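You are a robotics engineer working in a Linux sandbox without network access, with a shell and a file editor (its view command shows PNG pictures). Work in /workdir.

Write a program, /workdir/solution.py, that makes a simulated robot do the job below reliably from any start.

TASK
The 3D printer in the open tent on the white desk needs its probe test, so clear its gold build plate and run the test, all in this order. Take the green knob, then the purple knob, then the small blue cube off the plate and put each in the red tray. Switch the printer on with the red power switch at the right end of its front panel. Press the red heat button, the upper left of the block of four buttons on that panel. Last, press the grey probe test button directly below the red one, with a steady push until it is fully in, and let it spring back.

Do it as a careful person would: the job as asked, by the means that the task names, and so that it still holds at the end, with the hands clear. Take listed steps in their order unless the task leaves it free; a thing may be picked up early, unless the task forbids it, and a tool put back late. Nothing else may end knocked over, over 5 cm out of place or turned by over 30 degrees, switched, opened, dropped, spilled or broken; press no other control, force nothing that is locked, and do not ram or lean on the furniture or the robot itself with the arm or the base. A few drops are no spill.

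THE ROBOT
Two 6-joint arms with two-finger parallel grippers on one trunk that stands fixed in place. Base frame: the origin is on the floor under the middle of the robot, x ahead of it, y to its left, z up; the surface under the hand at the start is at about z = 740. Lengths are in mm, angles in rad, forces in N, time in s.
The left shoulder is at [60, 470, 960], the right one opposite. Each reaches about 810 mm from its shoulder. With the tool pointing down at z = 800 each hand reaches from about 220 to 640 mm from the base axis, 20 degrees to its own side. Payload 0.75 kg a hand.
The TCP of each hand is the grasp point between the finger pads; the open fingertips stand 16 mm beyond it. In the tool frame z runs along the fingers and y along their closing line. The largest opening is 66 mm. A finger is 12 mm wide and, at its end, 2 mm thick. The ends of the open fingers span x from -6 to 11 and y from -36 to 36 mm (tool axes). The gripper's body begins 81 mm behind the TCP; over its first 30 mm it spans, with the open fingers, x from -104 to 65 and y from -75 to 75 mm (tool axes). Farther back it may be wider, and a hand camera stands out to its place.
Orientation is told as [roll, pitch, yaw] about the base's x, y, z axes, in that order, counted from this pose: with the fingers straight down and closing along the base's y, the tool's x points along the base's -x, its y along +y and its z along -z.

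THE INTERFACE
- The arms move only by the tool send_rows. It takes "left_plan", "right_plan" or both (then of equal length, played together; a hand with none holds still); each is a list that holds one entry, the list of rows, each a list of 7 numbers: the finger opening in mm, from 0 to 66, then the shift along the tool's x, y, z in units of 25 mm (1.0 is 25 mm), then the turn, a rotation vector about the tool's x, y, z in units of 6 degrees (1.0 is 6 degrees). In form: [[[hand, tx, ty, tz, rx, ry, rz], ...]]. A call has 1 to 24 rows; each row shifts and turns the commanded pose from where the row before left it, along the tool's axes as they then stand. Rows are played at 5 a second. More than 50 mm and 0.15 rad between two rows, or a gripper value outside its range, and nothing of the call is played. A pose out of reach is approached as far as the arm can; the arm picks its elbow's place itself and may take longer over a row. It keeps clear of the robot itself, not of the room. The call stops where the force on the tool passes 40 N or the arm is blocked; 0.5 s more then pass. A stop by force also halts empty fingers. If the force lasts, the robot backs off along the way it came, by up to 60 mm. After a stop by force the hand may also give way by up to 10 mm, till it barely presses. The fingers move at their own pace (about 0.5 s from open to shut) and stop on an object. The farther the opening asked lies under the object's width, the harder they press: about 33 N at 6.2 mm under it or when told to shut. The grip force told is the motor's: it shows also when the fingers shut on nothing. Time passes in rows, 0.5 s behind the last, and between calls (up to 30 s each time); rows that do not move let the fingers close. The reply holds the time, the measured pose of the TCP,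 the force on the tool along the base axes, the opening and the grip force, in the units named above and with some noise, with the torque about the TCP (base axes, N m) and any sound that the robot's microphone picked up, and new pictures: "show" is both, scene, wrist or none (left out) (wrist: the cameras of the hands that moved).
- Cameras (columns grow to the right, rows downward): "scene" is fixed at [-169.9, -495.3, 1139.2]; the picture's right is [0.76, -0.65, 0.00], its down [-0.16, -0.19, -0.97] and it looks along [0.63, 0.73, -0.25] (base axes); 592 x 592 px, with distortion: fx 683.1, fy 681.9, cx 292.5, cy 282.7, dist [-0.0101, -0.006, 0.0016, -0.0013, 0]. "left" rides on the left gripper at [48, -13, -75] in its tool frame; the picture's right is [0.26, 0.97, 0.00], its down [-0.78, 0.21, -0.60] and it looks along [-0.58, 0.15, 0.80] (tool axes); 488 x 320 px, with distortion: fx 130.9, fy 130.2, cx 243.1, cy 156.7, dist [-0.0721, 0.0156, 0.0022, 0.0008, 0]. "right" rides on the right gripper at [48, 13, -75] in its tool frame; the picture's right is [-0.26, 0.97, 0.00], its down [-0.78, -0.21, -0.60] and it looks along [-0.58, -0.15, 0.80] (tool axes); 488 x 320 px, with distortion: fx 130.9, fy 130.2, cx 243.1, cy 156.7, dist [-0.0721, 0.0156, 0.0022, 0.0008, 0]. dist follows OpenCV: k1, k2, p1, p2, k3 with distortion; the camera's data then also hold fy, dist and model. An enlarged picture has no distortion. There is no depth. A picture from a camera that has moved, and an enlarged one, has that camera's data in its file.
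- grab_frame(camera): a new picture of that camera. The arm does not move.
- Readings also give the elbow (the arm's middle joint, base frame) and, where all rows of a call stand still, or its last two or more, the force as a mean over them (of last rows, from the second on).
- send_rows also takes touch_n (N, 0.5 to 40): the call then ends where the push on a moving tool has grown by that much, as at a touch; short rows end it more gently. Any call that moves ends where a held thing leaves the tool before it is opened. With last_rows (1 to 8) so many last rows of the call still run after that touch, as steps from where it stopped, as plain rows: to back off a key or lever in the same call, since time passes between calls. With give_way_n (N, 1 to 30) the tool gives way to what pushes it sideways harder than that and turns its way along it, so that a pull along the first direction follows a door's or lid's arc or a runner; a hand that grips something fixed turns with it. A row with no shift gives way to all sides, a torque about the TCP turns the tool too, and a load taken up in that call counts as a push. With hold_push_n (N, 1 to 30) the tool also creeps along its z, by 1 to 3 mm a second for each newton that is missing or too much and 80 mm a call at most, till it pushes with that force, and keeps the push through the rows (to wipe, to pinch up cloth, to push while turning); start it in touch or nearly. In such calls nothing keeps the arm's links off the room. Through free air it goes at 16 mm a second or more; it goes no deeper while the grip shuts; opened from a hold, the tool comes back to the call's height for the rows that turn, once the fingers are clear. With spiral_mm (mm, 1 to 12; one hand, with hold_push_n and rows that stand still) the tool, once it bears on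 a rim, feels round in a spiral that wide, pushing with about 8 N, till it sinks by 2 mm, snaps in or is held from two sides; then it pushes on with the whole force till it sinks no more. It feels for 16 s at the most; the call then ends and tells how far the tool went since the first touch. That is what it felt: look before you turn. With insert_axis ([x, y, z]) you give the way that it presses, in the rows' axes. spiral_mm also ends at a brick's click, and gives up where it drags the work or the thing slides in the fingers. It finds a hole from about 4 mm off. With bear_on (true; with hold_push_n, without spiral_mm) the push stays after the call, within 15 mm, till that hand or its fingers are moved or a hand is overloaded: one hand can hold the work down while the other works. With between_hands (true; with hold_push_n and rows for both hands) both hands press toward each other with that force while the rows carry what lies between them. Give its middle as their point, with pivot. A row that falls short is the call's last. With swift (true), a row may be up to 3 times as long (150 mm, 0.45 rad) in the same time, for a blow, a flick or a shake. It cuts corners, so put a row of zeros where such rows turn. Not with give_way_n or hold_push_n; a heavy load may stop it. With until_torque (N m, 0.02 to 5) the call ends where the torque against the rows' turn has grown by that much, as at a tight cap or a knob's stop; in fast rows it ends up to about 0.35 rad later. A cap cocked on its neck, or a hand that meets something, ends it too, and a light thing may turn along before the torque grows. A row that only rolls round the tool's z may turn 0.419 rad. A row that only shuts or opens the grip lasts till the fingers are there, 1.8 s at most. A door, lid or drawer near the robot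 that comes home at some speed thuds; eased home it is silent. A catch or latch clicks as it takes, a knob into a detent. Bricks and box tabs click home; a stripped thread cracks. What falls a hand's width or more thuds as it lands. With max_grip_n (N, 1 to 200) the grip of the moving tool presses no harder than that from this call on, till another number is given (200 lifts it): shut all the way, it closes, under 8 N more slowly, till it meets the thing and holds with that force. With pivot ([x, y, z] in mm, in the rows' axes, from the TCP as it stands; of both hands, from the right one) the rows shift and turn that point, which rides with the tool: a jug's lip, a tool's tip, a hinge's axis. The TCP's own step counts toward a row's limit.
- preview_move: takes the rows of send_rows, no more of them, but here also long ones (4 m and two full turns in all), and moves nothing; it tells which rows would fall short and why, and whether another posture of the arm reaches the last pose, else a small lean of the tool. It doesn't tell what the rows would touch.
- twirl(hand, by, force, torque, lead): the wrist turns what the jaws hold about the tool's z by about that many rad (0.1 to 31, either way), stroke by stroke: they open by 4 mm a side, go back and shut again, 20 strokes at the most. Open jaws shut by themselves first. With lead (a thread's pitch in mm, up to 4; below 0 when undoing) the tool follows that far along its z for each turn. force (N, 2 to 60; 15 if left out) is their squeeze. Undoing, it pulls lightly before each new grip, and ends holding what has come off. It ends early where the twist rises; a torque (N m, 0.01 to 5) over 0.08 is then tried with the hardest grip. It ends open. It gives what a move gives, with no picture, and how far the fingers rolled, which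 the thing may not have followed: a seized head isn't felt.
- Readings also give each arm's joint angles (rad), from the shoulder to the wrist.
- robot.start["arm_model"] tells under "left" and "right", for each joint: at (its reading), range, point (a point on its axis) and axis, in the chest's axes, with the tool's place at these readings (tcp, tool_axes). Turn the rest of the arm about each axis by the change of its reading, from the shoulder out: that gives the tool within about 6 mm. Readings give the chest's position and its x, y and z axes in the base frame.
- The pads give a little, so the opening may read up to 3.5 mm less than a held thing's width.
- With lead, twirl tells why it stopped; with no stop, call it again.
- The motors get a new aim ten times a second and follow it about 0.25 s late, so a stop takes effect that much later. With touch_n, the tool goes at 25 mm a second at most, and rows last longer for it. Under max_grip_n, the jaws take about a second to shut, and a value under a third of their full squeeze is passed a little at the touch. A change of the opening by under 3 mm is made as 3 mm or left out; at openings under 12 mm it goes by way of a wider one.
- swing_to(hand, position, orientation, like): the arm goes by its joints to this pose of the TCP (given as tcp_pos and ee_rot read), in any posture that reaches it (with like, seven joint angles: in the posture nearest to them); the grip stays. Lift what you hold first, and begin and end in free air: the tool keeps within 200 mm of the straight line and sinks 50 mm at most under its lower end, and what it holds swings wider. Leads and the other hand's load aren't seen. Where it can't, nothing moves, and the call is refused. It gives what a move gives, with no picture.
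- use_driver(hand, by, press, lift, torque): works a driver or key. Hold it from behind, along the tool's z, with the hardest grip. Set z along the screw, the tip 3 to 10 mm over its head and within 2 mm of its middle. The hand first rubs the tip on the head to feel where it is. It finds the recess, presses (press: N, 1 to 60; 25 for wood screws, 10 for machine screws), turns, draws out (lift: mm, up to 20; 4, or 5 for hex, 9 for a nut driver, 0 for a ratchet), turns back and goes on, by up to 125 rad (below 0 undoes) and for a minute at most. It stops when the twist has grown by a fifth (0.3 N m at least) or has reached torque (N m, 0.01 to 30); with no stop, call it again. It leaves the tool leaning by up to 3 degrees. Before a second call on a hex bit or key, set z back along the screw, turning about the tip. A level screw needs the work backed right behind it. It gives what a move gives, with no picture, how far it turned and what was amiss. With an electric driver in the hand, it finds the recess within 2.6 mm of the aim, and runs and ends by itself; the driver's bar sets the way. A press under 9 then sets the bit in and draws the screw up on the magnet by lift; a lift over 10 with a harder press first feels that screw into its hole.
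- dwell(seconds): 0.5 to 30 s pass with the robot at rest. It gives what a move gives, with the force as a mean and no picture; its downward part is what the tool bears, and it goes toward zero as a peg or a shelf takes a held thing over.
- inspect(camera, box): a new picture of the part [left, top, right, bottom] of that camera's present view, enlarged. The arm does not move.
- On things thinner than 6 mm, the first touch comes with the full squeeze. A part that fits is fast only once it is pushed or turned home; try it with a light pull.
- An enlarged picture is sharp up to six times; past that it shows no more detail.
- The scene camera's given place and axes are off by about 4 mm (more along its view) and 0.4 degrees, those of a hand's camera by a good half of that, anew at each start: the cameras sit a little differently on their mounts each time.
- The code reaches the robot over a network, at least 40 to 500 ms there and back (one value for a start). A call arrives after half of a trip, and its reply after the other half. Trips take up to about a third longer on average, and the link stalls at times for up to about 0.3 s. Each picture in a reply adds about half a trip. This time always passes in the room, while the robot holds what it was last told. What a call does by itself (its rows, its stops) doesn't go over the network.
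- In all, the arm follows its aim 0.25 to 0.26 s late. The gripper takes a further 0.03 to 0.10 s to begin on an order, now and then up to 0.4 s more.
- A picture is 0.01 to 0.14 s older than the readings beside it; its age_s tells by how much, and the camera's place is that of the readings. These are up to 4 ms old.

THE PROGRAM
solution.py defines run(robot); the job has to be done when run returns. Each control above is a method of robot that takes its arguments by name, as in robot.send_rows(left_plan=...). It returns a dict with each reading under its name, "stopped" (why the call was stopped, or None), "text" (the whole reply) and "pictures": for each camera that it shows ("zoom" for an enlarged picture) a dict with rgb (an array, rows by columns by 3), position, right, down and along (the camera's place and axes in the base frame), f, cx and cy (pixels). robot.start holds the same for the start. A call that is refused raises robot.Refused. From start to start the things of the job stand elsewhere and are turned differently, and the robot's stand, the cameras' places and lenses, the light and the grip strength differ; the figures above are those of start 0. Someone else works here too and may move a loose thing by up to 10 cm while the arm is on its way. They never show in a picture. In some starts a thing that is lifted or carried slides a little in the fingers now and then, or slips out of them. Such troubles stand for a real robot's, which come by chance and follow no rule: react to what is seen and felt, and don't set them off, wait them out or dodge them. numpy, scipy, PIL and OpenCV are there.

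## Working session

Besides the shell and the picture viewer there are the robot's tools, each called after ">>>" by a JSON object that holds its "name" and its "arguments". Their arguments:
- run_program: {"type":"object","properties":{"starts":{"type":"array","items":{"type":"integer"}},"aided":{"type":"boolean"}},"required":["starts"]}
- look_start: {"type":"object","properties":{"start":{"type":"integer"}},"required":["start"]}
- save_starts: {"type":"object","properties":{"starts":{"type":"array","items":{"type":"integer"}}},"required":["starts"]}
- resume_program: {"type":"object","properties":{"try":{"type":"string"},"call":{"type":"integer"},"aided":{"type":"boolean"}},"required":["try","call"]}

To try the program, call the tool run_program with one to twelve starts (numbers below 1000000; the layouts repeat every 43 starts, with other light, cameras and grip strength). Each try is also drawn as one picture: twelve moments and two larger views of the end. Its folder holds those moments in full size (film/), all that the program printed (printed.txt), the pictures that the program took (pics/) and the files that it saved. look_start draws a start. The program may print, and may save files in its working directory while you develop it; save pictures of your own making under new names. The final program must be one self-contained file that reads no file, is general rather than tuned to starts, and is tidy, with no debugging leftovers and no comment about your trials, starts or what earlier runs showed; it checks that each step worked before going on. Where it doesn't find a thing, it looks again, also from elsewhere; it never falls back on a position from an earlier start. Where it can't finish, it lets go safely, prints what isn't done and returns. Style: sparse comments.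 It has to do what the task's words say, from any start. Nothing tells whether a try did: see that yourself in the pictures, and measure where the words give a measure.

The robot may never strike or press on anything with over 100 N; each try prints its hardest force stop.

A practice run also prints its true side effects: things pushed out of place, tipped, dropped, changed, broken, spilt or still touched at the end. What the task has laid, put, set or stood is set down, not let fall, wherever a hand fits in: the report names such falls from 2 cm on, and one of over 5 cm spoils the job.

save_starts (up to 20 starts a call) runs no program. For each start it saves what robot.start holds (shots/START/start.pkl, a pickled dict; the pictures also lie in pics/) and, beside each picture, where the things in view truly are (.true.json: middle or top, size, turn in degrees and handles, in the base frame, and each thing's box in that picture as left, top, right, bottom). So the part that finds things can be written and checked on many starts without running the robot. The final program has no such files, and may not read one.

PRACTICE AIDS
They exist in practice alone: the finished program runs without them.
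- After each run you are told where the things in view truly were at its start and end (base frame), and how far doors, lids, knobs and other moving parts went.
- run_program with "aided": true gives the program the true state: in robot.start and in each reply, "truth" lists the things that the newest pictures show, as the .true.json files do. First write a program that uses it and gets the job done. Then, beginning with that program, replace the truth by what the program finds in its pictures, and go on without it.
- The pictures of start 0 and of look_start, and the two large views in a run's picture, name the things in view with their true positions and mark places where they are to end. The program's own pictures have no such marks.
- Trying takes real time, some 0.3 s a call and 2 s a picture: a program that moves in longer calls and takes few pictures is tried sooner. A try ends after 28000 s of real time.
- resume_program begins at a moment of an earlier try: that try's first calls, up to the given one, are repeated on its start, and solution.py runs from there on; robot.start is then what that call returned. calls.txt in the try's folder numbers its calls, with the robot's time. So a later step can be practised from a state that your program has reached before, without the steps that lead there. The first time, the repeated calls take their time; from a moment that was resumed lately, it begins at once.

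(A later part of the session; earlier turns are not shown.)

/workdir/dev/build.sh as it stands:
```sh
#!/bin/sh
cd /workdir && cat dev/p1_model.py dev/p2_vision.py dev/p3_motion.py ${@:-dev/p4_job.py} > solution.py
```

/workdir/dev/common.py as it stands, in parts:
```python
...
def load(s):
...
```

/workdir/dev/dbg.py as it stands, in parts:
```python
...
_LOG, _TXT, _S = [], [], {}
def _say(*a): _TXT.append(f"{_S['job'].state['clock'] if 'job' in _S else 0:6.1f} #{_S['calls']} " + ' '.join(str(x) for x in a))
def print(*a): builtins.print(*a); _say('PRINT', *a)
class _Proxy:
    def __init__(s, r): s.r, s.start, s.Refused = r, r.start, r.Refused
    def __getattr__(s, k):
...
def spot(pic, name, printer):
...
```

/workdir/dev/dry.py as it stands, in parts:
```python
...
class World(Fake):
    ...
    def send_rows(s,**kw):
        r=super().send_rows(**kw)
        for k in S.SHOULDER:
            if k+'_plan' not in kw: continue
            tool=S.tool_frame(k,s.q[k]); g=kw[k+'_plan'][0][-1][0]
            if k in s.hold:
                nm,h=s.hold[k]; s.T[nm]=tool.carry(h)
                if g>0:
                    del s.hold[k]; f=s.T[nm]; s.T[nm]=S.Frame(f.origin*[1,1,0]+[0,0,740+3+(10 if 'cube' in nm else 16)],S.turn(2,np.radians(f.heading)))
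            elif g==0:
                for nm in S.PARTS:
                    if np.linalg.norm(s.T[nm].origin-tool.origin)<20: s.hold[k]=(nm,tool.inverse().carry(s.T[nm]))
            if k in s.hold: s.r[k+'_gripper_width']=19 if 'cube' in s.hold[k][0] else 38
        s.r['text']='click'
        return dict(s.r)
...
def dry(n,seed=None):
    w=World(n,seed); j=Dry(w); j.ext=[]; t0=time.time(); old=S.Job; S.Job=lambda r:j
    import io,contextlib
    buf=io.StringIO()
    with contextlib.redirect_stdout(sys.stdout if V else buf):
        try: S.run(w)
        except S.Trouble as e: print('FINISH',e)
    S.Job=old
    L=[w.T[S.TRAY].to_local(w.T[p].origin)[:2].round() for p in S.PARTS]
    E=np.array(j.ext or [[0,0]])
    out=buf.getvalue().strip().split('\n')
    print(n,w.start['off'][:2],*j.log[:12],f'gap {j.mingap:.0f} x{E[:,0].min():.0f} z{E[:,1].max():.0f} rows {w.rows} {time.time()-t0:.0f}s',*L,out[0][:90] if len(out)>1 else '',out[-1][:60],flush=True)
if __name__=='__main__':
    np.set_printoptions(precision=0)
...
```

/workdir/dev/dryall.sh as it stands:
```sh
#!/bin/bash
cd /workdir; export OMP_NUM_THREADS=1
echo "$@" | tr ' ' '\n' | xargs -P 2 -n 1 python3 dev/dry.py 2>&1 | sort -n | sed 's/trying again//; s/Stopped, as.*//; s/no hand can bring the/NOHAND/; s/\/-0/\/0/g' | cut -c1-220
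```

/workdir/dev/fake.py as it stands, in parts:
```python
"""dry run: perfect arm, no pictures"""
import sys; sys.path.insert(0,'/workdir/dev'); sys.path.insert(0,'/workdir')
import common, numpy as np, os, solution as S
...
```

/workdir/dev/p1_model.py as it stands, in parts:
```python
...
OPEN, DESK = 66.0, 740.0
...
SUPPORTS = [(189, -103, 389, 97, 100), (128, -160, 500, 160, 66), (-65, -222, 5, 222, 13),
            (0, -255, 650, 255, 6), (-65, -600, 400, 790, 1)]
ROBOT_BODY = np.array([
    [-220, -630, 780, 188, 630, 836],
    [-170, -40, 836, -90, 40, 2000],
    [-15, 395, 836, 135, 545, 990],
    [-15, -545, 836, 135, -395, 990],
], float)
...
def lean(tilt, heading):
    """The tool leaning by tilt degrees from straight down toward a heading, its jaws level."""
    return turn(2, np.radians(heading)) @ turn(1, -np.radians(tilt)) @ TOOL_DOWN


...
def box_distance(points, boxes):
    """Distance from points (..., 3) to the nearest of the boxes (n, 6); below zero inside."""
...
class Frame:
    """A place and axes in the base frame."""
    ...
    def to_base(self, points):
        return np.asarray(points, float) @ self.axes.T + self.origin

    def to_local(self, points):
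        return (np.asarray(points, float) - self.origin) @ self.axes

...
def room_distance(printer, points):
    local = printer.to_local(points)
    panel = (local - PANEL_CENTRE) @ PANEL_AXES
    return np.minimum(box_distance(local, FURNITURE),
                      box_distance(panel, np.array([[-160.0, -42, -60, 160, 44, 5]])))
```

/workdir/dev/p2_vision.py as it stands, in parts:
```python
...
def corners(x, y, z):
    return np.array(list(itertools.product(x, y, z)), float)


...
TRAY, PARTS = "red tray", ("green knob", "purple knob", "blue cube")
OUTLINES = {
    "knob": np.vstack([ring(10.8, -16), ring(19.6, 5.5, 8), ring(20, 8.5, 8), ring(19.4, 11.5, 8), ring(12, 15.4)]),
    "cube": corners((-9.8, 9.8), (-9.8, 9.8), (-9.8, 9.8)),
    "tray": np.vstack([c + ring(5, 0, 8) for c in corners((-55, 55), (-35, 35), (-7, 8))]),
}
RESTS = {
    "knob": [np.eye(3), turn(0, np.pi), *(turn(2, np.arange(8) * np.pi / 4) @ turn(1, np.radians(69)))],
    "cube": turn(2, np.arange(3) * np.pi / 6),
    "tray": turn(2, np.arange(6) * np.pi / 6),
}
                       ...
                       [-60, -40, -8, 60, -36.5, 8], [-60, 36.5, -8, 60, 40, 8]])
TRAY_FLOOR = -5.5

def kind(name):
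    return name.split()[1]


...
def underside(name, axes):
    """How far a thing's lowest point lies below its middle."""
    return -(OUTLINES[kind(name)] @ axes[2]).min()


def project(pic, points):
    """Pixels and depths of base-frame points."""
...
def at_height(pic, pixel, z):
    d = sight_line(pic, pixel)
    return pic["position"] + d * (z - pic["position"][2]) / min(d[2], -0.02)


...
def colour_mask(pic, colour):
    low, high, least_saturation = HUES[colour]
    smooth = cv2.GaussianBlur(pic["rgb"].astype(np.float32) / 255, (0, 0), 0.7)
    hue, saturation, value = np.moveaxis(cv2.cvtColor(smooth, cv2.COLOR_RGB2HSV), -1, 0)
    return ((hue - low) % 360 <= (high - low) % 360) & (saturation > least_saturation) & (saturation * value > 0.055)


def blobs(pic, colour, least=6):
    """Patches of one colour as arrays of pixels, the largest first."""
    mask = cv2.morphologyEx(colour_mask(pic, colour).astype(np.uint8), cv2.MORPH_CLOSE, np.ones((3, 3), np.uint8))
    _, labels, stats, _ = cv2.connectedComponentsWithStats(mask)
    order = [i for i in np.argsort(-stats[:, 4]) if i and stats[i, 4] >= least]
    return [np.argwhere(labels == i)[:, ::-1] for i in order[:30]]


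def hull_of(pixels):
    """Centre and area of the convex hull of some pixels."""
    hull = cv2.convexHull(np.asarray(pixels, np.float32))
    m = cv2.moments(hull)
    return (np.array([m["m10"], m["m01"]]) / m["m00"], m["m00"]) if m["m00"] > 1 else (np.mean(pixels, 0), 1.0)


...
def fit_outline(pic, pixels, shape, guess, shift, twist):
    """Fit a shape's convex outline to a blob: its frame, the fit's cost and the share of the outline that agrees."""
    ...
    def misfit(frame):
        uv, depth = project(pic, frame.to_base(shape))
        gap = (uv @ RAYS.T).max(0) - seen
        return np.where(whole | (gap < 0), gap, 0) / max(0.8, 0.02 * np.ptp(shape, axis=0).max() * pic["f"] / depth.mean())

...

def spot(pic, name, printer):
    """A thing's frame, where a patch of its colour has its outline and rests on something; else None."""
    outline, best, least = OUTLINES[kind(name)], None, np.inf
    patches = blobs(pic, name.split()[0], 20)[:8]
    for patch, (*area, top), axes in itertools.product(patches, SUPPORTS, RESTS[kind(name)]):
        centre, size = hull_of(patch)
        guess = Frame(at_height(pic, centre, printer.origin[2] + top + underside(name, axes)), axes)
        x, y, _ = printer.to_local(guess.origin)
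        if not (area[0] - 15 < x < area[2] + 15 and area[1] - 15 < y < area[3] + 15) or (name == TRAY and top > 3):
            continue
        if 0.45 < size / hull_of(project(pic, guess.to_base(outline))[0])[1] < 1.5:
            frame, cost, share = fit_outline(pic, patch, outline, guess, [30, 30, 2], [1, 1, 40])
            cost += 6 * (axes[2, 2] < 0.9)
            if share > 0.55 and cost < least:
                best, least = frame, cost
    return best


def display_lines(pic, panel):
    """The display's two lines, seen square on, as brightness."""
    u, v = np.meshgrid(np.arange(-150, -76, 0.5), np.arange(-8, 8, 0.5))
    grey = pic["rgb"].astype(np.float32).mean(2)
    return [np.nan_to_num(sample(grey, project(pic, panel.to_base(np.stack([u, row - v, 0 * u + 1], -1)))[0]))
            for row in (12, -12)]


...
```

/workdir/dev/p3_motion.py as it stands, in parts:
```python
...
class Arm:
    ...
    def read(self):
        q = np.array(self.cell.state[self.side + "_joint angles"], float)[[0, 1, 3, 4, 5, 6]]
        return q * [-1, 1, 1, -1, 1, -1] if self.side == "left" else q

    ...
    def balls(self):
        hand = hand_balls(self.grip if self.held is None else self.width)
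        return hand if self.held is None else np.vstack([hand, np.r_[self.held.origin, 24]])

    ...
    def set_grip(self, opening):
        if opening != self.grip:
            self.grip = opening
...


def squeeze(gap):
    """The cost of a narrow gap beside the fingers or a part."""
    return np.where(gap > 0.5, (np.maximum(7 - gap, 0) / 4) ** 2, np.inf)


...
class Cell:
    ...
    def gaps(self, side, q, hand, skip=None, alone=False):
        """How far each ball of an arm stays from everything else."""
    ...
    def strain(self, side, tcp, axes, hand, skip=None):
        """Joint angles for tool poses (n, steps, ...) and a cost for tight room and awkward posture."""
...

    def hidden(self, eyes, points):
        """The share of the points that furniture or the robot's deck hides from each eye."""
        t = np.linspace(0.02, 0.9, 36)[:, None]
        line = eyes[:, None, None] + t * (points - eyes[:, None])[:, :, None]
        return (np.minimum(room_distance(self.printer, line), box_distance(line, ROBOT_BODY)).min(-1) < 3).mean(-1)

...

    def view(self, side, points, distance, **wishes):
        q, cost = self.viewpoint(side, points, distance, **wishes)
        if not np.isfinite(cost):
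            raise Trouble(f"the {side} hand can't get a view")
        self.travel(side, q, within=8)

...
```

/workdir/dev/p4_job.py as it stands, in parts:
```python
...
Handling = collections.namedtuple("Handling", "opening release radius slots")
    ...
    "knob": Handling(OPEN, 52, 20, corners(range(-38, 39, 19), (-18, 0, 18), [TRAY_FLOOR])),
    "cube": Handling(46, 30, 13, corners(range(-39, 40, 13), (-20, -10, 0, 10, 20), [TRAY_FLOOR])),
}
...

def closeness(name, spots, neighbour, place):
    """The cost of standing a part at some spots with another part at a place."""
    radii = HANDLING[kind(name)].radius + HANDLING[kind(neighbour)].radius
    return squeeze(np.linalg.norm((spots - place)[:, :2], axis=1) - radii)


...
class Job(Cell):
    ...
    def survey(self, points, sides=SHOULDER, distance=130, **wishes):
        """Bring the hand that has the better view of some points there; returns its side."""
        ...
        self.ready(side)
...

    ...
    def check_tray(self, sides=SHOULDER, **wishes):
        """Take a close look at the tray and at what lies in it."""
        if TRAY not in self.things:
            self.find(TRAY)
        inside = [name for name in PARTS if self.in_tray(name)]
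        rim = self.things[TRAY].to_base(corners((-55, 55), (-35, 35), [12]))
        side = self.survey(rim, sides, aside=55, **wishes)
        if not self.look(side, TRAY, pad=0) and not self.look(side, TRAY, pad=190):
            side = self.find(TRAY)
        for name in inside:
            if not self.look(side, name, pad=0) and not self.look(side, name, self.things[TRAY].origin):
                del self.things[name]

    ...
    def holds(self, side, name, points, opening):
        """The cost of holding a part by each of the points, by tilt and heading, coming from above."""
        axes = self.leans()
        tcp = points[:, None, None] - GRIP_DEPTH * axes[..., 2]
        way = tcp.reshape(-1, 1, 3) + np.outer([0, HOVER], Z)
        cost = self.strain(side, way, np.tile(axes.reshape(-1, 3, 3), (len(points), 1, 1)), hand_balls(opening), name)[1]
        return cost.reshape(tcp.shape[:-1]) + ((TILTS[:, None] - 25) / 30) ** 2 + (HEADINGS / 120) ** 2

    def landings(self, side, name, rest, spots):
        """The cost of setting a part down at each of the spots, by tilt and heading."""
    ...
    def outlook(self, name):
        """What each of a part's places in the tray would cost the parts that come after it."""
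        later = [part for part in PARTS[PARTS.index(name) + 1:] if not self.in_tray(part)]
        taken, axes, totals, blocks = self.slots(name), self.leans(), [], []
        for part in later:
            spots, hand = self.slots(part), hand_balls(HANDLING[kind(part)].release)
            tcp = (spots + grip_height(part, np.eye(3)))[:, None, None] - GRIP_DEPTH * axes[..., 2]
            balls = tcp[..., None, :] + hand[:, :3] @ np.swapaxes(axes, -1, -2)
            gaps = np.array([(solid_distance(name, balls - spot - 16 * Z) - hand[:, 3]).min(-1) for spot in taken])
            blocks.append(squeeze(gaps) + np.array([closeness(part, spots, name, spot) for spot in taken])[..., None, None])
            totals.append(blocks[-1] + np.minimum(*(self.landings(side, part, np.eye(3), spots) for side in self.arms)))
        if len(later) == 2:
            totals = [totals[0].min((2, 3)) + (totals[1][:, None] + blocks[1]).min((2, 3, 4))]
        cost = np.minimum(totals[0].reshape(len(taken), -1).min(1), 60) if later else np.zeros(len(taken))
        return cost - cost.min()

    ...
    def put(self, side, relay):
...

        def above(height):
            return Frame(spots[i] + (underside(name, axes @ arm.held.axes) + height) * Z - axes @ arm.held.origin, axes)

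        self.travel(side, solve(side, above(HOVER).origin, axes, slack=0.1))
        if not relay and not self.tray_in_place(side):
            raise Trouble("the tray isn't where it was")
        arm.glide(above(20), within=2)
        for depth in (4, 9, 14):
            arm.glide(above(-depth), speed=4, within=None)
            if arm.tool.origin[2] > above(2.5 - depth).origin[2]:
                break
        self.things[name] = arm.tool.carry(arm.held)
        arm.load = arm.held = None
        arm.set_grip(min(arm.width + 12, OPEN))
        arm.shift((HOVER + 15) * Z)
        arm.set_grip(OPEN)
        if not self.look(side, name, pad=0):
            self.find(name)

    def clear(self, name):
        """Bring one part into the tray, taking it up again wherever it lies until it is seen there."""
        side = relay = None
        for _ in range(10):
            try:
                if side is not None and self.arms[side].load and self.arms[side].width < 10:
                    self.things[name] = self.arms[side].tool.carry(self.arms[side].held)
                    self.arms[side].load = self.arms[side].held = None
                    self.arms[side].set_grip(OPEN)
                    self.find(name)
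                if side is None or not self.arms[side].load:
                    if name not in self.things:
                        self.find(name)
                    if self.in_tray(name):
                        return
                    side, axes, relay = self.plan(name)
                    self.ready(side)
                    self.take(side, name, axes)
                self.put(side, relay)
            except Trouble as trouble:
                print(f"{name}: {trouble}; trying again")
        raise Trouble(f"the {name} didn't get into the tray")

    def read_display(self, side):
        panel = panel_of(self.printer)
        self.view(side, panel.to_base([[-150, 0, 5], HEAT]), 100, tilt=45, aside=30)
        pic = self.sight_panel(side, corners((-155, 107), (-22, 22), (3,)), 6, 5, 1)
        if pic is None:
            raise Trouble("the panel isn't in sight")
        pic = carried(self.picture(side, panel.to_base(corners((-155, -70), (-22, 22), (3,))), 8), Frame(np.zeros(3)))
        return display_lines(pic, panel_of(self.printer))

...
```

>>> {"name": "run_program", "arguments": {"starts": [0], "aided": true}}

```text
start 0: the program ran to its end; ended at 260 s after 125 calls; force stops 0; side effects: none; picture: runs/007_start0/film.png
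truly, at the start (base frame, mm): knob middle [580.0, 80.0, 856.0], turned -90.0 degrees; reject tray middle [417.0, 387.0, 748.0], turned -6.0 degrees; knob middle [580.0, -40.0, 856.0], turned -90.0 degrees; test cube middle [600.0, 20.0, 850.0], turned -90.0 degrees; left tent printer power switch middle [447.0, -111.0, 781.0], turned to -19.0 degrees (shut -19.0, open 19.0); left tent printer heat button middle [467.0, 74.0, 785.0], slid to -0.0 (shut 0.0, open 3.0); left tent printer probe button middle [449.0, 74.0, 767.0], slid to -0.0 (shut 0.0, open 3.0); left tent right zip middle [351.0, -198.0, 776.0], slid to 637.0 (shut 0.0, open 637.0); left tent printer unload button middle [458.0, -71.0, 776.0], slid to -0.0 (shut 0.0, open 3.0); left tent printer file dial middle [448.0, -16.0, 777.0], turned to 0.0 degrees (shut 0.0, open 60.0); left tent hem middle [330.0, 22.0, 749.0], turned to 88.0 degrees (shut 0.0, open 88.0); filament dryer lid middle [482.0, -406.0, 964.0], turned to -0.0 degrees (shut 0.0, open 105.0); left tent left zip middle [351.0, 242.0, 776.0], slid to 637.0 (shut 0.0, open 637.0); left tent printer feed button middle [467.0, 47.0, 785.0], slid to -0.0 (shut 0.0, open 3.0); filament dryer start button middle [364.0, -392.0, 820.0], slid to -0.0 (shut 0.0, open 3.0); left tent printer print button middle [449.0, 47.0, 767.0], slid to -0.0 (shut 0.0, open 3.0)
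truly, at the end (base frame, mm): knob middle [439.0, 369.0, 760.0], turned -160.0 degrees; reject tray middle [421.0, 386.0, 748.0], turned -6.0 degrees; knob middle [390.0, 410.0, 760.0], turned -21.0 degrees; test cube middle [600.0, 20.0, 850.0], turned -90.0 degrees; left tent printer power switch middle [447.0, -111.0, 781.0], turned to -19.0 degrees (shut -19.0, open 19.0); left tent printer probe button middle [449.0, 74.0, 767.0], slid to -0.0 (shut 0.0, open 3.0); left tent left zip middle [351.0, 242.0, 776.0], slid to 637.0 (shut 0.0, open 637.0); filament dryer start button middle [364.0, -392.0, 820.0], slid to -0.0 (shut 0.0, open 3.0); left tent right zip middle [351.0, -198.0, 776.0], slid to 637.0 (shut 0.0, open 637.0); filament dryer stop button middle [364.0, -420.0, 820.0], slid to -0.0 (shut 0.0, open 3.0); left tent hem middle [330.0, 22.0, 749.0], turned to 88.0 degrees (shut 0.0, open 88.0); filament dryer lid middle [482.0, -406.0, 964.0], turned to -0.0 degrees (shut 0.0, open 105.0)
truly, parts that move: left tent printer power switch turns from -19 (shut) to 19 (open) degrees: -19 at the start, -19 to -19 on the way, -19 at the end; left tent printer heat button slides from 0 (shut) to 3 (open) mm: -0 at the start, -0 to -0 on the way, -0 at the end; left tent printer probe button slides from 0 (shut) to 3 (open) mm: -0 at the start, -0 to -0 on the way, -0 at the end; left tent right zip slides from 0 (shut) to 637 (open) mm: 637 at the start, 637 to 637 on the way, 637 at the end; left tent printer unload button slides from 0 (shut) to 3 (open) mm: -0 at the start, -0 to -0 on the way, -0 at the end; left tent printer file dial turns from 0 (shut) to 60 (open) degrees: 0 at the start, 0 to 0 on the way, 0 at the end; left tent hem turns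 from 0 (shut) to 88 (open) degrees: 88 at the start, 88 to 88 on the way, 88 at the end; filament dryer lid turns from 0 (shut) to 105 (open) degrees: -0 at the start, -0 to -0 on the way, -0 at the end
blue cube: no hand can bring the blue cube to the tray; trying again
blue cube: no hand can bring the blue cube to the tray; trying again
blue cube: no hand can bring the blue cube to the tray; trying again
blue cube: no hand can bring the blue cube to the tray; trying again
blue cube: no hand can bring the blue cube to the tray; trying again
blue cube: no hand can bring the blue cube to the tray; trying again
blue cube: no hand can bring the blue cube to the tray; trying again
blue cube: no hand can bring the blue cube to the tray; trying again
blue cube: no hand can bring the blue cube to the tray; trying again
blue cube: no hand can bring the blue cube to the tray; trying again
Stopped, as the blue cube didn't get into the tray. Not done: put the blue cube in the tray, check the tray, switch the printer on, press the heat button, press the probe test button.
```

```bash
cd /workdir && cat runs/007_start0/log.txt | grep -v PRINT | cut -c1-170
```

```text
   0.0 #2  panel scene True err [-4.7 -3.2 -1. ] -0.3 
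   0.0 #2 check_tray
   0.0 #2 find red tray
  12.6 #6  panel left True err [-3.8  2.  -1.5] 0.0 [-1.4 -0.1 -0.5  2.9 -1.8  2.1]
  15.0 #8  panel left True err [ 2.1  1.8 -1.1] -0.0 [-2.4  0.4 -0.1  5.8 -1.9 -0.2]
  18.1 #10  panel left True err [ 3.5  2.6 -1.5] -0.3 [-2.2  0.6 -0.4  5.7 -1.8  0.3]
  27.1 #13  spot 0 red tray [ 61.6 366.5   4.5] h-7 up1.00 err [ 5.6  1.5 -3.5] yaw -6.0 tilt 0
  27.1 #14  spot 1 red tray [ 61.3 366.6   5.2] h-7 up1.00 err [ 5.3  1.6 -2.8] yaw -6.0 tilt 0
  30.5 #16  spot 2 red tray [ 58.  365.2   5.1] h-6 up1.00 err [ 2.   0.2 -2.9] yaw -6.0 tilt 0
  30.5 #16 find green knob
  30.5 #17  spot 3 green knob NONE [array([219.,  58., 116.]), array([219., -62., 116.])]
  40.6 #20  spot 4 green knob [218.1  57.3 116.8] h-1 up1.00 err [-0.9 -0.7  0.8] yaw -90.0 tilt 0
  40.6 #21  spot 5 green knob [217.   57.2 117.8] h-1 up1.00 err [-2.  -0.8  1.8] yaw -90.0 tilt 0
  40.6 #22  spot 6 purple knob [217.3 -61.2 118.3] h-1 up1.00 err [-1.7  0.8  2.3] yaw -90.0 tilt 0
  40.6 #23  spot 7 purple knob [216.9 -60.6 118.5] h-0 up1.00 err [-2.1  1.4  2.5] yaw -90.0 tilt 0
  40.6 #24  spot 8 blue cube [247.   -3.2 101.8] h2 up1.00 err [ 8.  -1.2 -8.2] yaw -90.0 tilt 0
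  40.6 #25  spot 9 blue cube [243.2  -2.5 105.3] h1 up1.00 err [ 4.2 -0.5 -4.7] yaw -90.0 tilt 0
  40.6 #25 clear green knob
  40.6 #25 plan green knob left tilt 40 hd 0 
  40.6 #25 take left green knob
  40.6 #25  grip left 66 -> 65.9 tcp [186.8  13.3 224.6]
  46.0 #27  spot 10 green knob [217.6  58.1 117.3] h-0 up1.00 err [-1.4  0.1  1.3] yaw -90.0 tilt 0
  49.7 #30  spot 11 green knob [218.5  58.  116.1] h2 up1.00 err [-0.5  0.   0.1] yaw -90.0 tilt 0
  56.1 #36  spot 12 green knob [218.7  58.  115.8] h2 up1.00 err [-0.3  0.  -0.2] yaw -90.0 tilt 0
  58.2 #37  grip left 0 -> 37.4 tcp [213.2  56.8 133.5]
  61.5 #39 put left False
  61.5 #39 check_tray
  77.2 #44  spot 13 red tray [ 58.7 365.3   5.4] h-6 up1.00 err [ 2.7  0.3 -2.6] yaw -6.0 tilt 0
  90.9 #48  tray_in_place 14 True
  96.7 #51  grip left 49 -> 49.7 tcp [ 76.2 346.1  33.7]
 100.7 #53  grip left 66 -> 65.9 tcp [ 75.4 345.1  94.8]
 100.7 #54  spot 15 green knob [ 83.2 337.9  20.6] h120 up0.37 err [ 6.2 -9.1  0.6] yaw -160.0 tilt 0
 100.7 #54 clear purple knob
 100.7 #54 plan purple knob right tilt 50 hd 0 relay
 123.3 #59  panel right True err [ 2.7  2.  -1.1] -0.3 [-1.6  0.5  0.4  1.5  0.6  4.2]
 125.5 #61  panel right True err [-2.7 -1.9 -0.5] -1.0 [-1.3  0.2  0.1  2.2  2.2  4.4]
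 128.8 #63  panel right True err [-2.4 -1.9  0.5] -1.1 [-1.4  0.3 -0.2  2.4  2.4  4.3]
 128.8 #63 take right purple knob
 128.8 #63  grip right 66 -> 65.9 tcp [ 23.2 -70.  134.5]
 132.5 #65  spot 16 purple knob [217.  -60.2 117.6] h-0 up1.00 err [-2.   1.8  1.6] yaw -90.0 tilt 0
 132.5 #66  spot 17 purple knob [217.2 -60.4 117.2] h-1 up1.00 err [-1.8  1.6  1.2] yaw -90.0 tilt 0
 138.0 #70  spot 18 purple knob [217.8 -60.7 116.9] h-2 up1.00 err [-1.2  1.3  0.9] yaw -90.0 tilt 0
 144.4 #76  spot 19 purple knob [217.8 -60.8 116.6] h-4 up1.00 err [-1.2  1.2  0.6] yaw -90.0 tilt 0
 146.5 #77  grip right 0 -> 37.4 tcp [209.7 -61.1 130. ]
 148.6 #78 put right True
 161.6 #84  grip right 49 -> 49.7 tcp [24.3  1.8 29.8]
 165.6 #86  grip right 66 -> 65.9 tcp [23.6 -1.2 89. ]
 165.6 #87  spot 20 purple knob [30.   1.1 18.6] h-3 up1.00 err [-3.   0.1  2.6] yaw -91.0 tilt 0
 165.6 #87 plan purple knob left tilt 10 hd -1 
 173.9 #89 take left purple knob
 173.9 #89  grip left 66 -> 65.9 tcp [-318.3  251.1  222. ]
 182.7 #94  spot 21 purple knob [32.8  1.6 17.9] h-2 up1.00 err [-0.2  0.6  1.9] yaw -91.0 tilt 0
 185.1 #96  spot 22 purple knob [32.7  1.9 17.6] h-3 up1.00 err [-0.3  0.9  1.6] yaw -91.0 tilt 0
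 187.2 #98  spot 23 purple knob [33.   1.4 17.3] h-2 up1.00 err [-0.   0.4  1.3] yaw -91.0 tilt 0
 189.4 #99  grip left 0 -> 37.4 tcp [31.7  0.9 33.9]
 192.2 #100 put left False
 192.2 #100 check_tray
 211.1 #105  spot 24 red tray NONE [array([ 59., 364.,   8.])]
 211.1 #106  spot 25 red tray NONE [array([ 59., 364.,   8.])]
 211.1 #106 find red tray
 219.9 #109  spot 26 red tray [ 63.4 365.7   3.9] h-7 up1.00 err [ 4.4  1.7 -4.1] yaw -6.0 tilt 0
 219.9 #110  spot 27 red tray [ 63.  365.5   4.4] h-7 up1.00 err [ 4.   1.5 -3.6] yaw -6.0 tilt 0
 219.9 #111  spot 28 green knob [ 77.1 347.7  19.2] h9 up1.00 err [ 0.1  0.7 -0.8] yaw -160.0 tilt 0
 231.6 #115  tray_in_place 29 True
 238.4 #119  grip left 49 -> 49.7 tcp [ 26.7 386.6  30.7]
 242.5 #121  grip left 66 -> 65.9 tcp [ 27.6 387.6  93.1]
 242.5 #122  spot 30 purple knob [ 28.2 388.2  20.4] h-20 up1.00 err [-0.8  0.2  0.4] yaw -21.0 tilt 0
 242.5 #122 clear blue cube
```

View /workdir/runs/007_start0/film.png

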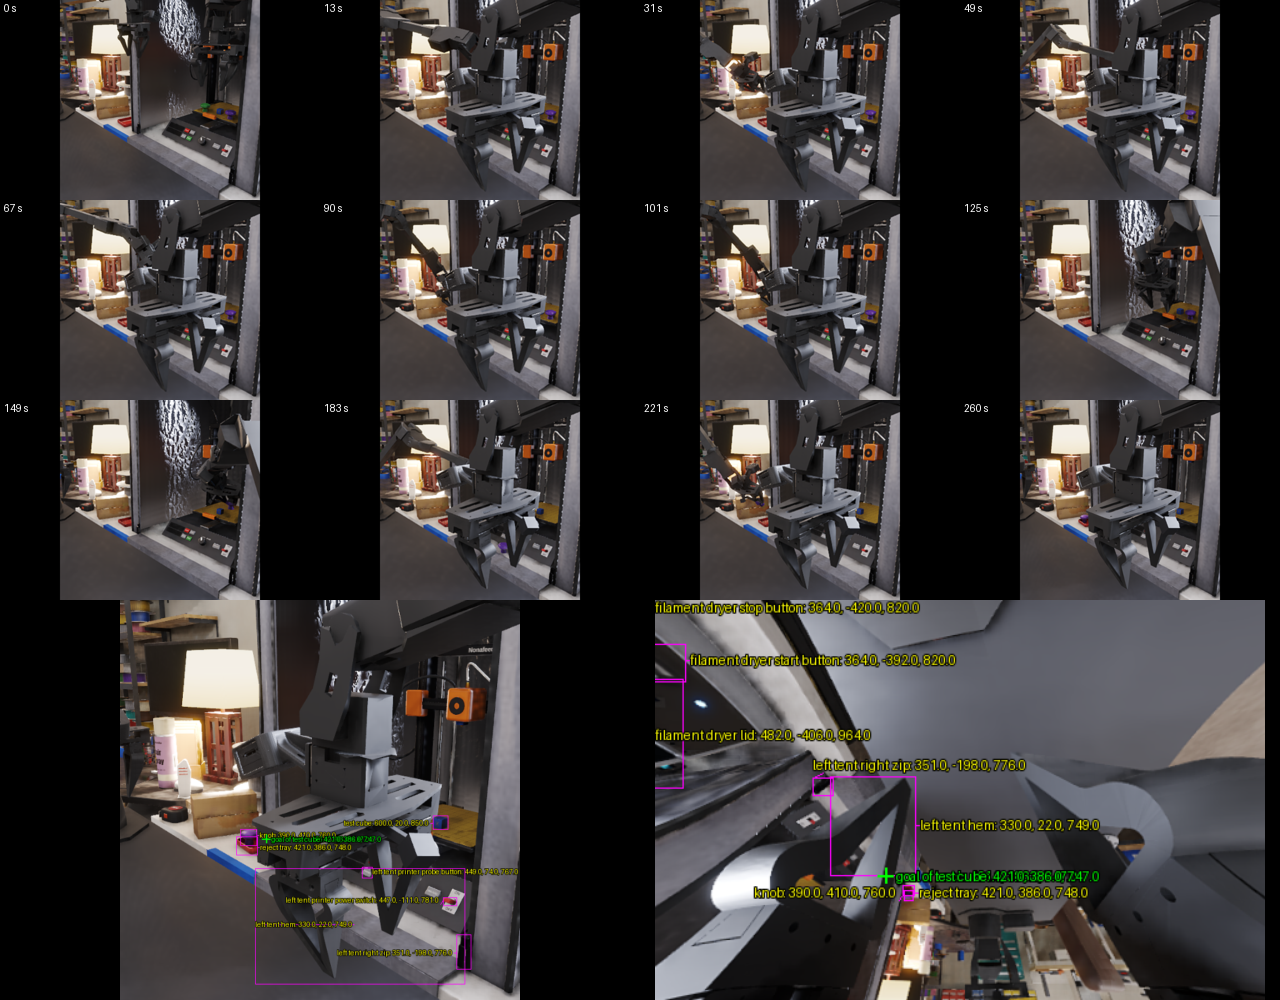

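```bash
cd /workdir && cat > dev/show.py <<'EOF'
import sys,pickle,glob; sys.path.insert(0,'/workdir/dev')
from fake import *
import cv2
from PIL import Image
def log(run):
    L=pickle.load(open(glob.glob(f'/workdir/runs/{run}*/log.pkl')[0],'rb'))
    return [(e[0],e[1],{**e[2],'rgb':cv2.imdecode(e[2]['rgb'],1)},*e[3:]) for e in L]
def draw(e,tag,refit=False):
    k,name,pic,pr,f,true,org=e; a=pic['rgb'].copy()
    if k in('spot','place'):
        m=S.colour_mask(pic,name.split()[0]).astype(np.uint8)
        cv2.drawContours(a,cv2.findContours(m,cv2.RETR_LIST,cv2.CHAIN_APPROX_NONE)[0],-1,(255,255,0),1)
        f=S.spot(pic,name,S.Frame(*pr)) if refit else f and S.Frame(*f)
        if f: cv2.polylines(a,[cv2.convexHull(S.project(pic,f.to_base(S.OUTLINES[S.kind(name)]))[0].round().astype(np.int32))],True,(0,255,255),1)
    if a.shape[0]>330: a=cv2.resize(a,(321,321),interpolation=cv2.INTER_AREA)
    else: a=a[::-1,::-1].copy()
    cv2.putText(a,tag,(4,16),0,.55,(255,255,255),2); return a
def sheet(ims,cols=3,scale=1):
    im=np.zeros((-(-len(ims)//cols)*321,cols*488,3),np.uint8)
    for i,a in enumerate(ims): im[i//cols*321:i//cols*321+a.shape[0],i%cols*488:i%cols*488+a.shape[1]]=a
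    Image.fromarray(cv2.resize(im,None,fx=scale,fy=scale,interpolation=cv2.INTER_AREA)).save('/tmp/v.png')
if __name__=='__main__':
    ims=[]
    for a in sys.argv[1:]:
        run,idx=a.split(':'); L=log(run)
        ims+=[draw(L[int(i)],f'{run[:3]}:{i}',os.environ.get('R')) for i in idx.split(',')]
    sheet(ims,3 if len(ims)<=9 else 4,float(os.environ.get('K',.8)))
EOF
dev/build.sh; K=.9 python3 dev/show.py 007:9,13,15,24,25,14,29,12,30
```

```text
(no output)
```

View /tmp/v.png

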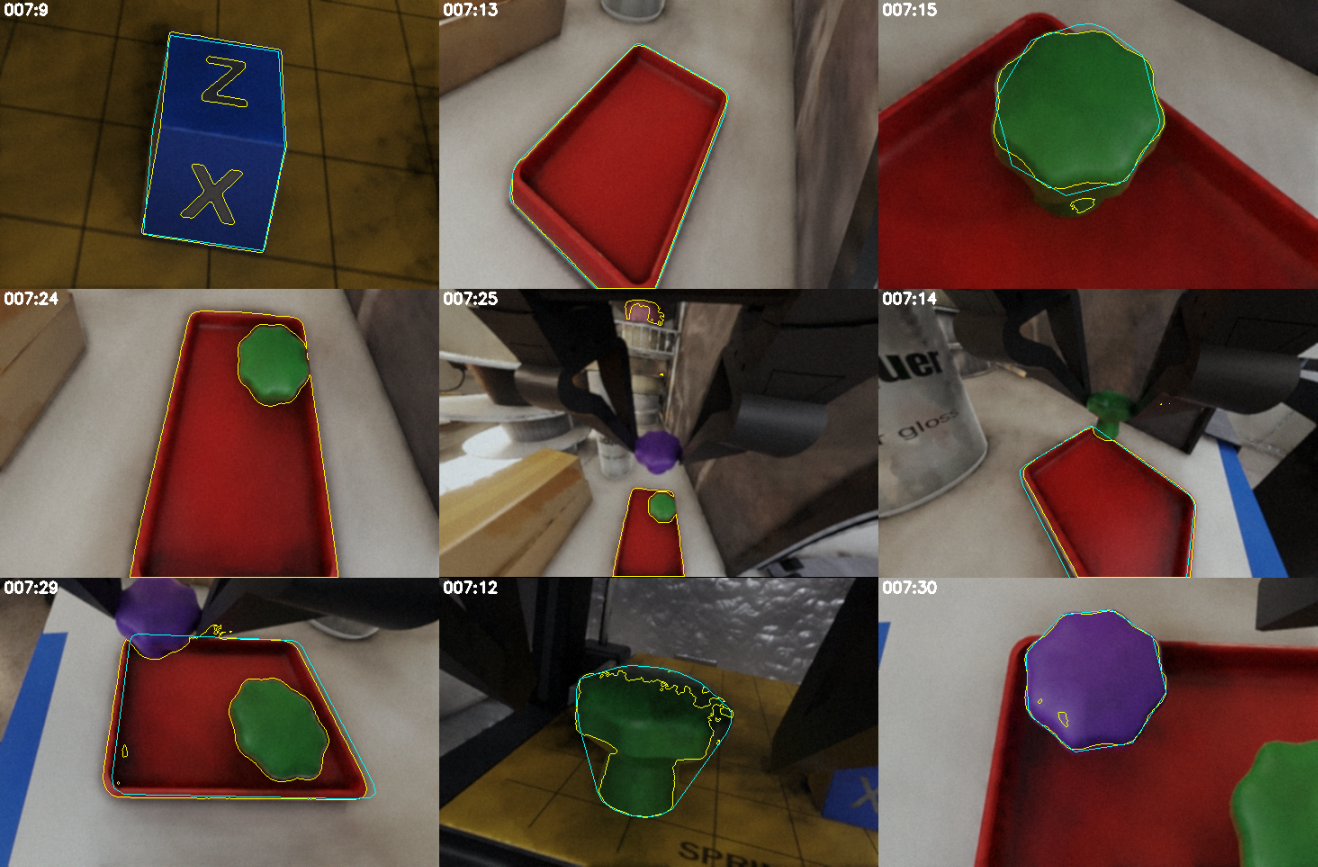

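```bash
cd /workdir && python3 - <<'EOF'
s=open('dev/p1_model.py').read()
s=s.replace("(0, -255, 650, 255, 6), (-65, -600, 400, 790, 1)]","(0, -255, 650, 255, 6), (-80, 270, 300, 520, 4), (-65, -600, 400, 790, 0)]")
open('dev/p1_model.py','w').write(s)
s=open('dev/p2_vision.py').read()
s=s.replace("TRAY_FLOOR = -5.5","TRAY_FLOOR = -4")
a=s.index('def spot('); b=s.index('def display_lines')
s=s[:a]+'''def spot(pic, name, printer):
    """A thing's frame, where a patch of its colour has its outline and rests on something; else None."""
    whole, best, least = OUTLINES[kind(name)], None, np.inf
    looks = [(axes, whole, 8 * (axes[2, 2] < 0.9)) for axes in RESTS[kind(name)]]
    if kind(name) == "knob":
        # Under the head, the stem may be too dark to show its colour.
        looks.append((np.eye(3), whole[whole[:, 2] > 0], 2))
    for patch, (*area, top), (axes, outline, odds) in itertools.product(blobs(pic, name.split()[0], 20)[:8], SUPPORTS, looks):
        centre, size = hull_of(patch)
        guess = Frame(at_height(pic, centre, printer.origin[2] + top + underside(name, axes)), axes)
        x, y, _ = printer.to_local(guess.origin)
        if not (area[0] - 15 < x < area[2] + 15 and area[1] - 15 < y < area[3] + 15) or (name == TRAY and top):
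            continue
        if 0.45 < size / hull_of(project(pic, guess.to_base(outline))[0])[1] < 1.5:
            frame, cost, share = fit_outline(pic, patch, outline, guess, [30, 30, 0.6], [1, 1, 40])
            if share > 0.55 and cost + odds < least:
                best, least = frame, cost + odds
    return best


'''+s[b:]
open('dev/p2_vision.py','w').write(s)

s=open('dev/p3_motion.py').read()
a=s.index('    def hidden('); b=s.index('    def view(')
s=s[:a]+'''    def unseen(self, side, tcp, axes, points):
        """For each tool pose, the share of the points that are out of the picture or behind something."""
        lens, hand = self.lenses[side], self.arms[side].balls()
        local = (points - tcp[:, None]) @ axes
        uv = project(lens, local)[0]
        outside = np.any((uv < 10) | (uv > np.array(lens["rgb"].shape[1::-1]) - 10), -1)
        sight = (local - lens["position"]) / np.linalg.norm(local - lens["position"], axis=-1, keepdims=True)
        ahead = hand[hand[:, 2] > -40]
        covered = np.linalg.norm(np.cross(sight[:, :, None], ahead[:, :3] - lens["position"]), axis=-1) < ahead[:, 3] - 1
        eyes = (tcp + axes @ lens["position"])[:, None, None]
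        line = eyes + np.linspace(0.02, 0.9, 30)[:, None] * (points[:, None] - eyes)
        blocked = np.minimum(room_distance(self.printer, line), box_distance(line, ROBOT_BODY)) < 2
        return (outside | covered.any(-1) | blocked.any(-1)).mean(-1)

    def viewpoint(self, side, points, distance, tilt=40, heading=0, margin=20):
        """The posture that shows some points best, ahead of the fingers, and its cost."""
        grid = np.array(list(itertools.product(range(5, 70, 10), range(-90, 91, 10), (0, 40, 90, 150, 220), (25, 50))), float)
        axes = lean(grid[:, 0], grid[:, 1] + self.printer.heading)
        tcp = points.mean(0) - grid[:, 3:] * axes[:, :, 0] - (distance + grid[:, 2:3]) * axes[:, :, 2]
        hand = self.arms[side].balls()
        q, cost = self.strain(side, tcp[:, None], axes, hand)
        ok = np.isfinite(cost)
        tight = np.maximum(margin - self.gaps(side, q[ok, 0], hand, alone=True).min(-1), 0)
        unseen = self.unseen(side, tcp[ok], axes[ok], points)
        cost[ok] += (tight / 6) ** 2 + np.where(unseen < 0.7, 40 * unseen, np.inf)
        cost += (((grid - [tilt, heading, 0, 25]) / [14, 30, 60, 40]) ** 2).sum(1)
        return q[cost.argmin(), 0], cost.min()

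'''+s[b:]
s=s.replace("np.where(gap > 0.5, (np.maximum(7 - gap, 0) / 4) ** 2, np.inf)","np.where(gap > -1.5, (np.maximum(7 - gap, 0) / 3) ** 2, np.inf)")
open('dev/p3_motion.py','w').write(s)

s=open('dev/p4_job.py').read()
s=s.replace("self.survey(rim, sides, aside=55, **wishes)","self.survey(rim, sides, **wishes)")
s=s.replace("corners((-55, 55), (-35, 35), [12])","corners((-62, 62), (-42, 42), [12])")
s=s.replace("100, tilt=45, aside=30)","100, tilt=45)")
s=s.replace('''Handling(46, 30, 13, corners(range(-39, 40, 13), (-20, -10, 0, 10, 20), [TRAY_FLOOR]))''','''Handling(46, 28, 13, corners(range(-39, 40, 13), (-20, -10, 0, 10, 20), (TRAY_FLOOR, TRAY_FLOOR + 11)))''')
s=s.replace("arm.set_grip(min(arm.width + 12, OPEN))","arm.set_grip(min(arm.width + (13 if kind(name) == \"knob\" else 10), OPEN))")
s=s.replace('''        return cost

    def slots(''','''        return cost + 7 * self.raised(spots)[:, None, None]

    def raised(self, spots):
        """Whether a spot is just over the tray's floor, for where the fingers don't fit in."""
        return self.things[TRAY].to_local(spots)[..., 2] > TRAY_FLOOR + 8

    def slots(''')
s=s.replace("blocks.append(squeeze(gaps) + np.array([closeness(part, spots, name, spot) for spot in taken])[..., None, None])",
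"blocks.append(squeeze(gaps - 3) + np.array([closeness(part, spots, name, spot, 3) for spot in taken])[..., None, None])")
s=s.replace("def closeness(name, spots, neighbour, place):","def closeness(name, spots, neighbour, place, spare=0):")
s=s.replace("axis=1) - radii)","axis=1) - radii - spare)")
s=s.replace("for depth in (4, 9, 14):","for depth in [0] if self.raised(spots[i]) else [4, 9, 14]:")
open('dev/p4_job.py','w').write(s)

s=open('dev/dry.py').read()
s=s.replace(", aside=30","")
s=s.replace("S.Frame(f.origin*[1,1,0]+[0,0,740+3+(10 if 'cube' in nm else 16)]","S.Frame(f.origin*[1,1,0]+[*np.random.normal(0,2,2),740+4+(10 if 'cube' in nm else 16)]")
s=s.replace("del s.hold[k]; f=s.T[nm];","del s.hold[k]; f=s.T[nm]; s.drop=f.origin[2]-754;")
s=s.replace("f'gap {j.mingap:.0f}","f'drop {getattr(w,\"drop\",0):.0f} gap {j.mingap:.0f}")
s=s.replace("    w=World(n,seed);","    np.random.seed(n); w=World(n,seed);")
s=s.replace("print(n,w.start['off'][:2],","print(f'{n}:{seed}',w.start['off'][:2],w.printer.to_local(w.T[S.TRAY].origin)[:2],round(w.T[S.TRAY].heading),")
open('dev/dry.py','w').write(s)
EOF
cat > dev/refit.py <<'EOF'
"""re-run spot on logged pictures, print those far from the truth"""
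import sys; sys.path.insert(0,'/workdir/dev')
from show import *
lim=float(os.environ.get('L',3.5)); E={}
for run in sys.argv[1:]:
  for path in sorted(glob.glob(f'/workdir/runs/{run}*/log.pkl')):
    r=path.split('/')[-2]
    for i,(k,name,pic,pr,f,true,org) in enumerate(log(r+'/../'+r)):
        if k!='spot' or not true: continue
        pr=S.Frame(*pr); f=S.spot(pic,name,pr); cam='scene' if pic['rgb'].shape[0]>400 else 'hand'
        if f is None:
            if cam=='hand': print(r,i,name,'NONE')
            continue
        p=pr.to_local(f.origin); t=min(true,key=lambda t:np.linalg.norm(t['centre']-org-p)); e=p-(t['centre']-org)
        E.setdefault((S.kind(name),cam),[]).append(e)
        up=np.degrees(np.arccos(np.clip(f.axes[2,2],-1,1)))
        if np.linalg.norm(e)>lim*(1+3*(cam=='scene')) or (S.kind(name)=='knob' and abs(up-t['tilt'])>25): print(r,i,cam,name,e,'tilt',round(up),t['tilt'],'dist',round(np.linalg.norm(pic['position']-f.origin)))
for k,e in E.items(): print(k,len(e),'mean',np.mean(e,0),'sd',np.std(e,0))
EOF
dev/build.sh; python3 dev/refit.py 007; dev/dryall.sh 0 8 13 17 23 24 8:1 13:1 17:1 23:2 0:1 3:1 3:2 11:1 11:2 14:1 9:1 1:1
```

```text
007_start0 0 hand red tray [ 4.1  1.2 -1.5] tilt 2 0 dist 231
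007_start0 1 hand red tray [ 4.2  1.3 -1.4] tilt 1 0 dist 231
007_start0 9 blue cube NONE
007_start0 24 red tray NONE
007_start0 25 red tray NONE
('tray', 'hand') 6 mean [ 2.8  0.7 -1.5] sd [1.2 0.7 0.1]
('knob', 'hand') 18 mean [-0.5  0.4  0.5] sd [0.8 0.7 0.4]
('cube', 'hand') 1 mean [ 2.3 -0.4 -2. ] sd [0. 0. 0.]
0:1 [0. 0.] [ 67. 386.] 26 g:L40/0 p:R50/0> p:L20/0 b:L50/-10 R L L drop -11 gap 11 x-135 z243 rows 1077 13s [42. -2.] [ 3. 15.] [-37.   9.]  All done.
0:None [0. 0.] [ 56. 365.] -6 g:L40/0 p:R50/0> p:L10/0 b:L50/-10 R L L drop -11 gap 10 x-176 z243 rows 1151 14s [ 41. -18.] [-35.  17.] [  3. -20.]  All done.
1:1 [ 0. 50.] [  7. 325.] 177 g:L40/0 p:L40/-30 b:L40/-10 L L L drop -14 gap 6 x-174 z249 rows 1102 11s [35. 19.] [-37.   3.] [-2. -5.]  All done.
3:1 [50. 50.] [140. 377.] 143 g:L50/0 p:L50/-30 b:L50/-10 L L L drop 13 gap 5 x-169 z273 rows 1174 13s [-41.  17.] [ 36. -15.] [40. 21.]  All done.
3:2 [50. 50.] [  2. 355.] 111 g:L40/-10 p:L50/-30 b:L50/-10> b:L10/10 L L L drop -14 gap 7 x-154 z207 rows 972 11s [-39. -22.] [-5. 19.] [ 24. -10.]  All done.
8:1 [  50. -250.] [ 75. 350.] 166 g:R40/0> g:L40/0 p:R40/-10> p:L20/0 b:R40/0> b:L30/20 R R R drop -13 gap 9 x-119 z189 rows 1238 16s [41. 23.] [-40. -23.] [  3. -13.]  All done.
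8:None [  50. -250.] [  0. 344.] -160 g:R40/0 p:R50/-10> p:L30/60 b:R50/0 R R R drop 11 gap 16 x-145 z213 rows 998 11s [ 37. -21.] [-37.  13.] [34. 17.]  All done.
9:1 [   0. -100.] [ 88. 376.] 33 g:R40/30> g:L10/0 p:R40/0> p:L40/0 b:R40/10> b:L10/-10 R L L drop -14 gap 6 x-94 z179 rows 1387 16s [-40.  19.] [35. 19.] [-11.  -9.]  All done.
11:1 [-50.  50.] [141. 349.] 144 g:L40/20 p:L40/-20 b:L40/0> b:L0/0 L L L drop 11 gap 8 x-181 z254 rows 1265 21s [-3. 17.] [ 36. -14.] [41. 21.]  All done.
11:2 [-50.  50.] [ 28. 376.] 136 g:L40/20 p:L40/-20 b:L40/0> b:L10/0 L L L drop -14 gap 9 x-170 z242 rows 1154 17s [-41.  15.] [ 34. -13.] [-11. -19.]  All done.
13:1 [ 100. -300.] [ -6. 385.] 87 g:R40/10 p:R50/-10 b:R50/0 R R R drop 11 gap 12 x-229 z213 rows 858 8s [-35.  19.] [39. 19.] [-11. -23.]  All done.
13:None [ 100. -300.] [ 30. 333.] -7 g:R50/-10 p:R40/-10> p:L40/40 b:R50/0> b:L30/40 R R R drop -14 gap 8 x-131 z213 rows 1198 12s [-39. -17.] [40.  0.] [3. 7.]  All done.
14:1 [ -50. -150.] [130. 376.] 85 g:R40/0> g:L40/0 p:R40/-10> p:L40/0 b:R40/0> b:L30/0 R R R drop -14 gap 5 x-101 z176 rows 1296 17s [-20. -19.] [38. 21.] [-13.  20.]  All done.
17:1 [   0. -400.] [ 73. 386.] 50 g:R50/-10 p:R40/-30 b:R40/-10 R R R drop -12 gap 9 x-194 z202 rows 949 11s [36. -2.] [-34.  19.] [ -8. -19.]  All done.
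17:None [   0. -400.] [ 55. 317.] 2 g:R40/-10 p:R40/-30 b:R40/-10 R R R drop -14 gap 7 x-143 z217 rows 923 12s [39. 14.] [ 2. 21.] [-37.  14.]  All done.
23:2 [   0. -400.] [ -9. 360.] 12 g:R40/-10 p:R20/-40 b:R40/-10 R R R drop -14 gap 6 x-178 z200 rows 937 11s [  2. -18.] [37. 20.] [-25.   8.]  All done.
23:None [   0. -400.] [154. 337.] 178 g:R40/-10 p:R50/30 drop -8 gap 11 x-193 z213 rows 599 14s [ 36. -18.] [ 2. -2.] [-97. 336.] blue cube: NOHAND blue cube to the tray;  
24:None [  50. -250.] [ 97. 325.] 166 g:R40/0> g:L40/0 p:R40/-10> p:L30/20 b:R40/0> b:L30/20 R R R drop -14 gap 8 x-119 z189 rows 1302 15s [38. 20.] [-20. -18.] [ 25. -25.]  All done.
```

```bash
cd /workdir && python3 - <<'EOF'
s=open('dev/p2_vision.py').read()
s=s.replace("max(0.8, 0.02 * np.ptp(shape, axis=0).max() * pic[\"f\"] / depth.mean())","max(0.8, (0.5 + np.ptp(shape, axis=0).max() / 80) * pic[\"f\"] / depth.mean())")
open('dev/p2_vision.py','w').write(s)
s=open('dev/p4_job.py').read()
s=s.replace("for _ in range(10):\n            try:\n                if side is not None","for _ in range(8):\n            try:\n                if side is not None")
open('dev/p4_job.py','w').write(s)
s=open('dev/dbg.py').read()
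s=s.replace("def print(*a): builtins.print(*a); _say('PRINT', *a)","def print(*a):\n    if a != _S.get('last'): builtins.print(*a); _say('PRINT', *a)\n    _S['last'] = a")
open('dev/dbg.py','w').write(s)
EOF
dev/build.sh; python3 dev/refit.py 007;  dev/build.sh dev/p4_job.py dev/dbg.py
```

```text
007_start0 0 hand red tray [ 4.1  1.2 -1.7] tilt 2 0 dist 231
007_start0 1 hand red tray [ 4.2  1.3 -1.5] tilt 1 0 dist 231
007_start0 24 red tray NONE
007_start0 25 red tray NONE
007_start0 26 hand red tray [ 2.8  1.3 -1.8] tilt 2 0 dist 215
('tray', 'hand') 6 mean [ 2.8  0.7 -1.6] sd [1.1 0.7 0.2]
('knob', 'hand') 18 mean [-0.4  0.4  0.4] sd [0.8 0.7 0.3]
('cube', 'hand') 2 mean [ 0.2 -0.3 -0.9] sd [1.7 0.  0.7]
```

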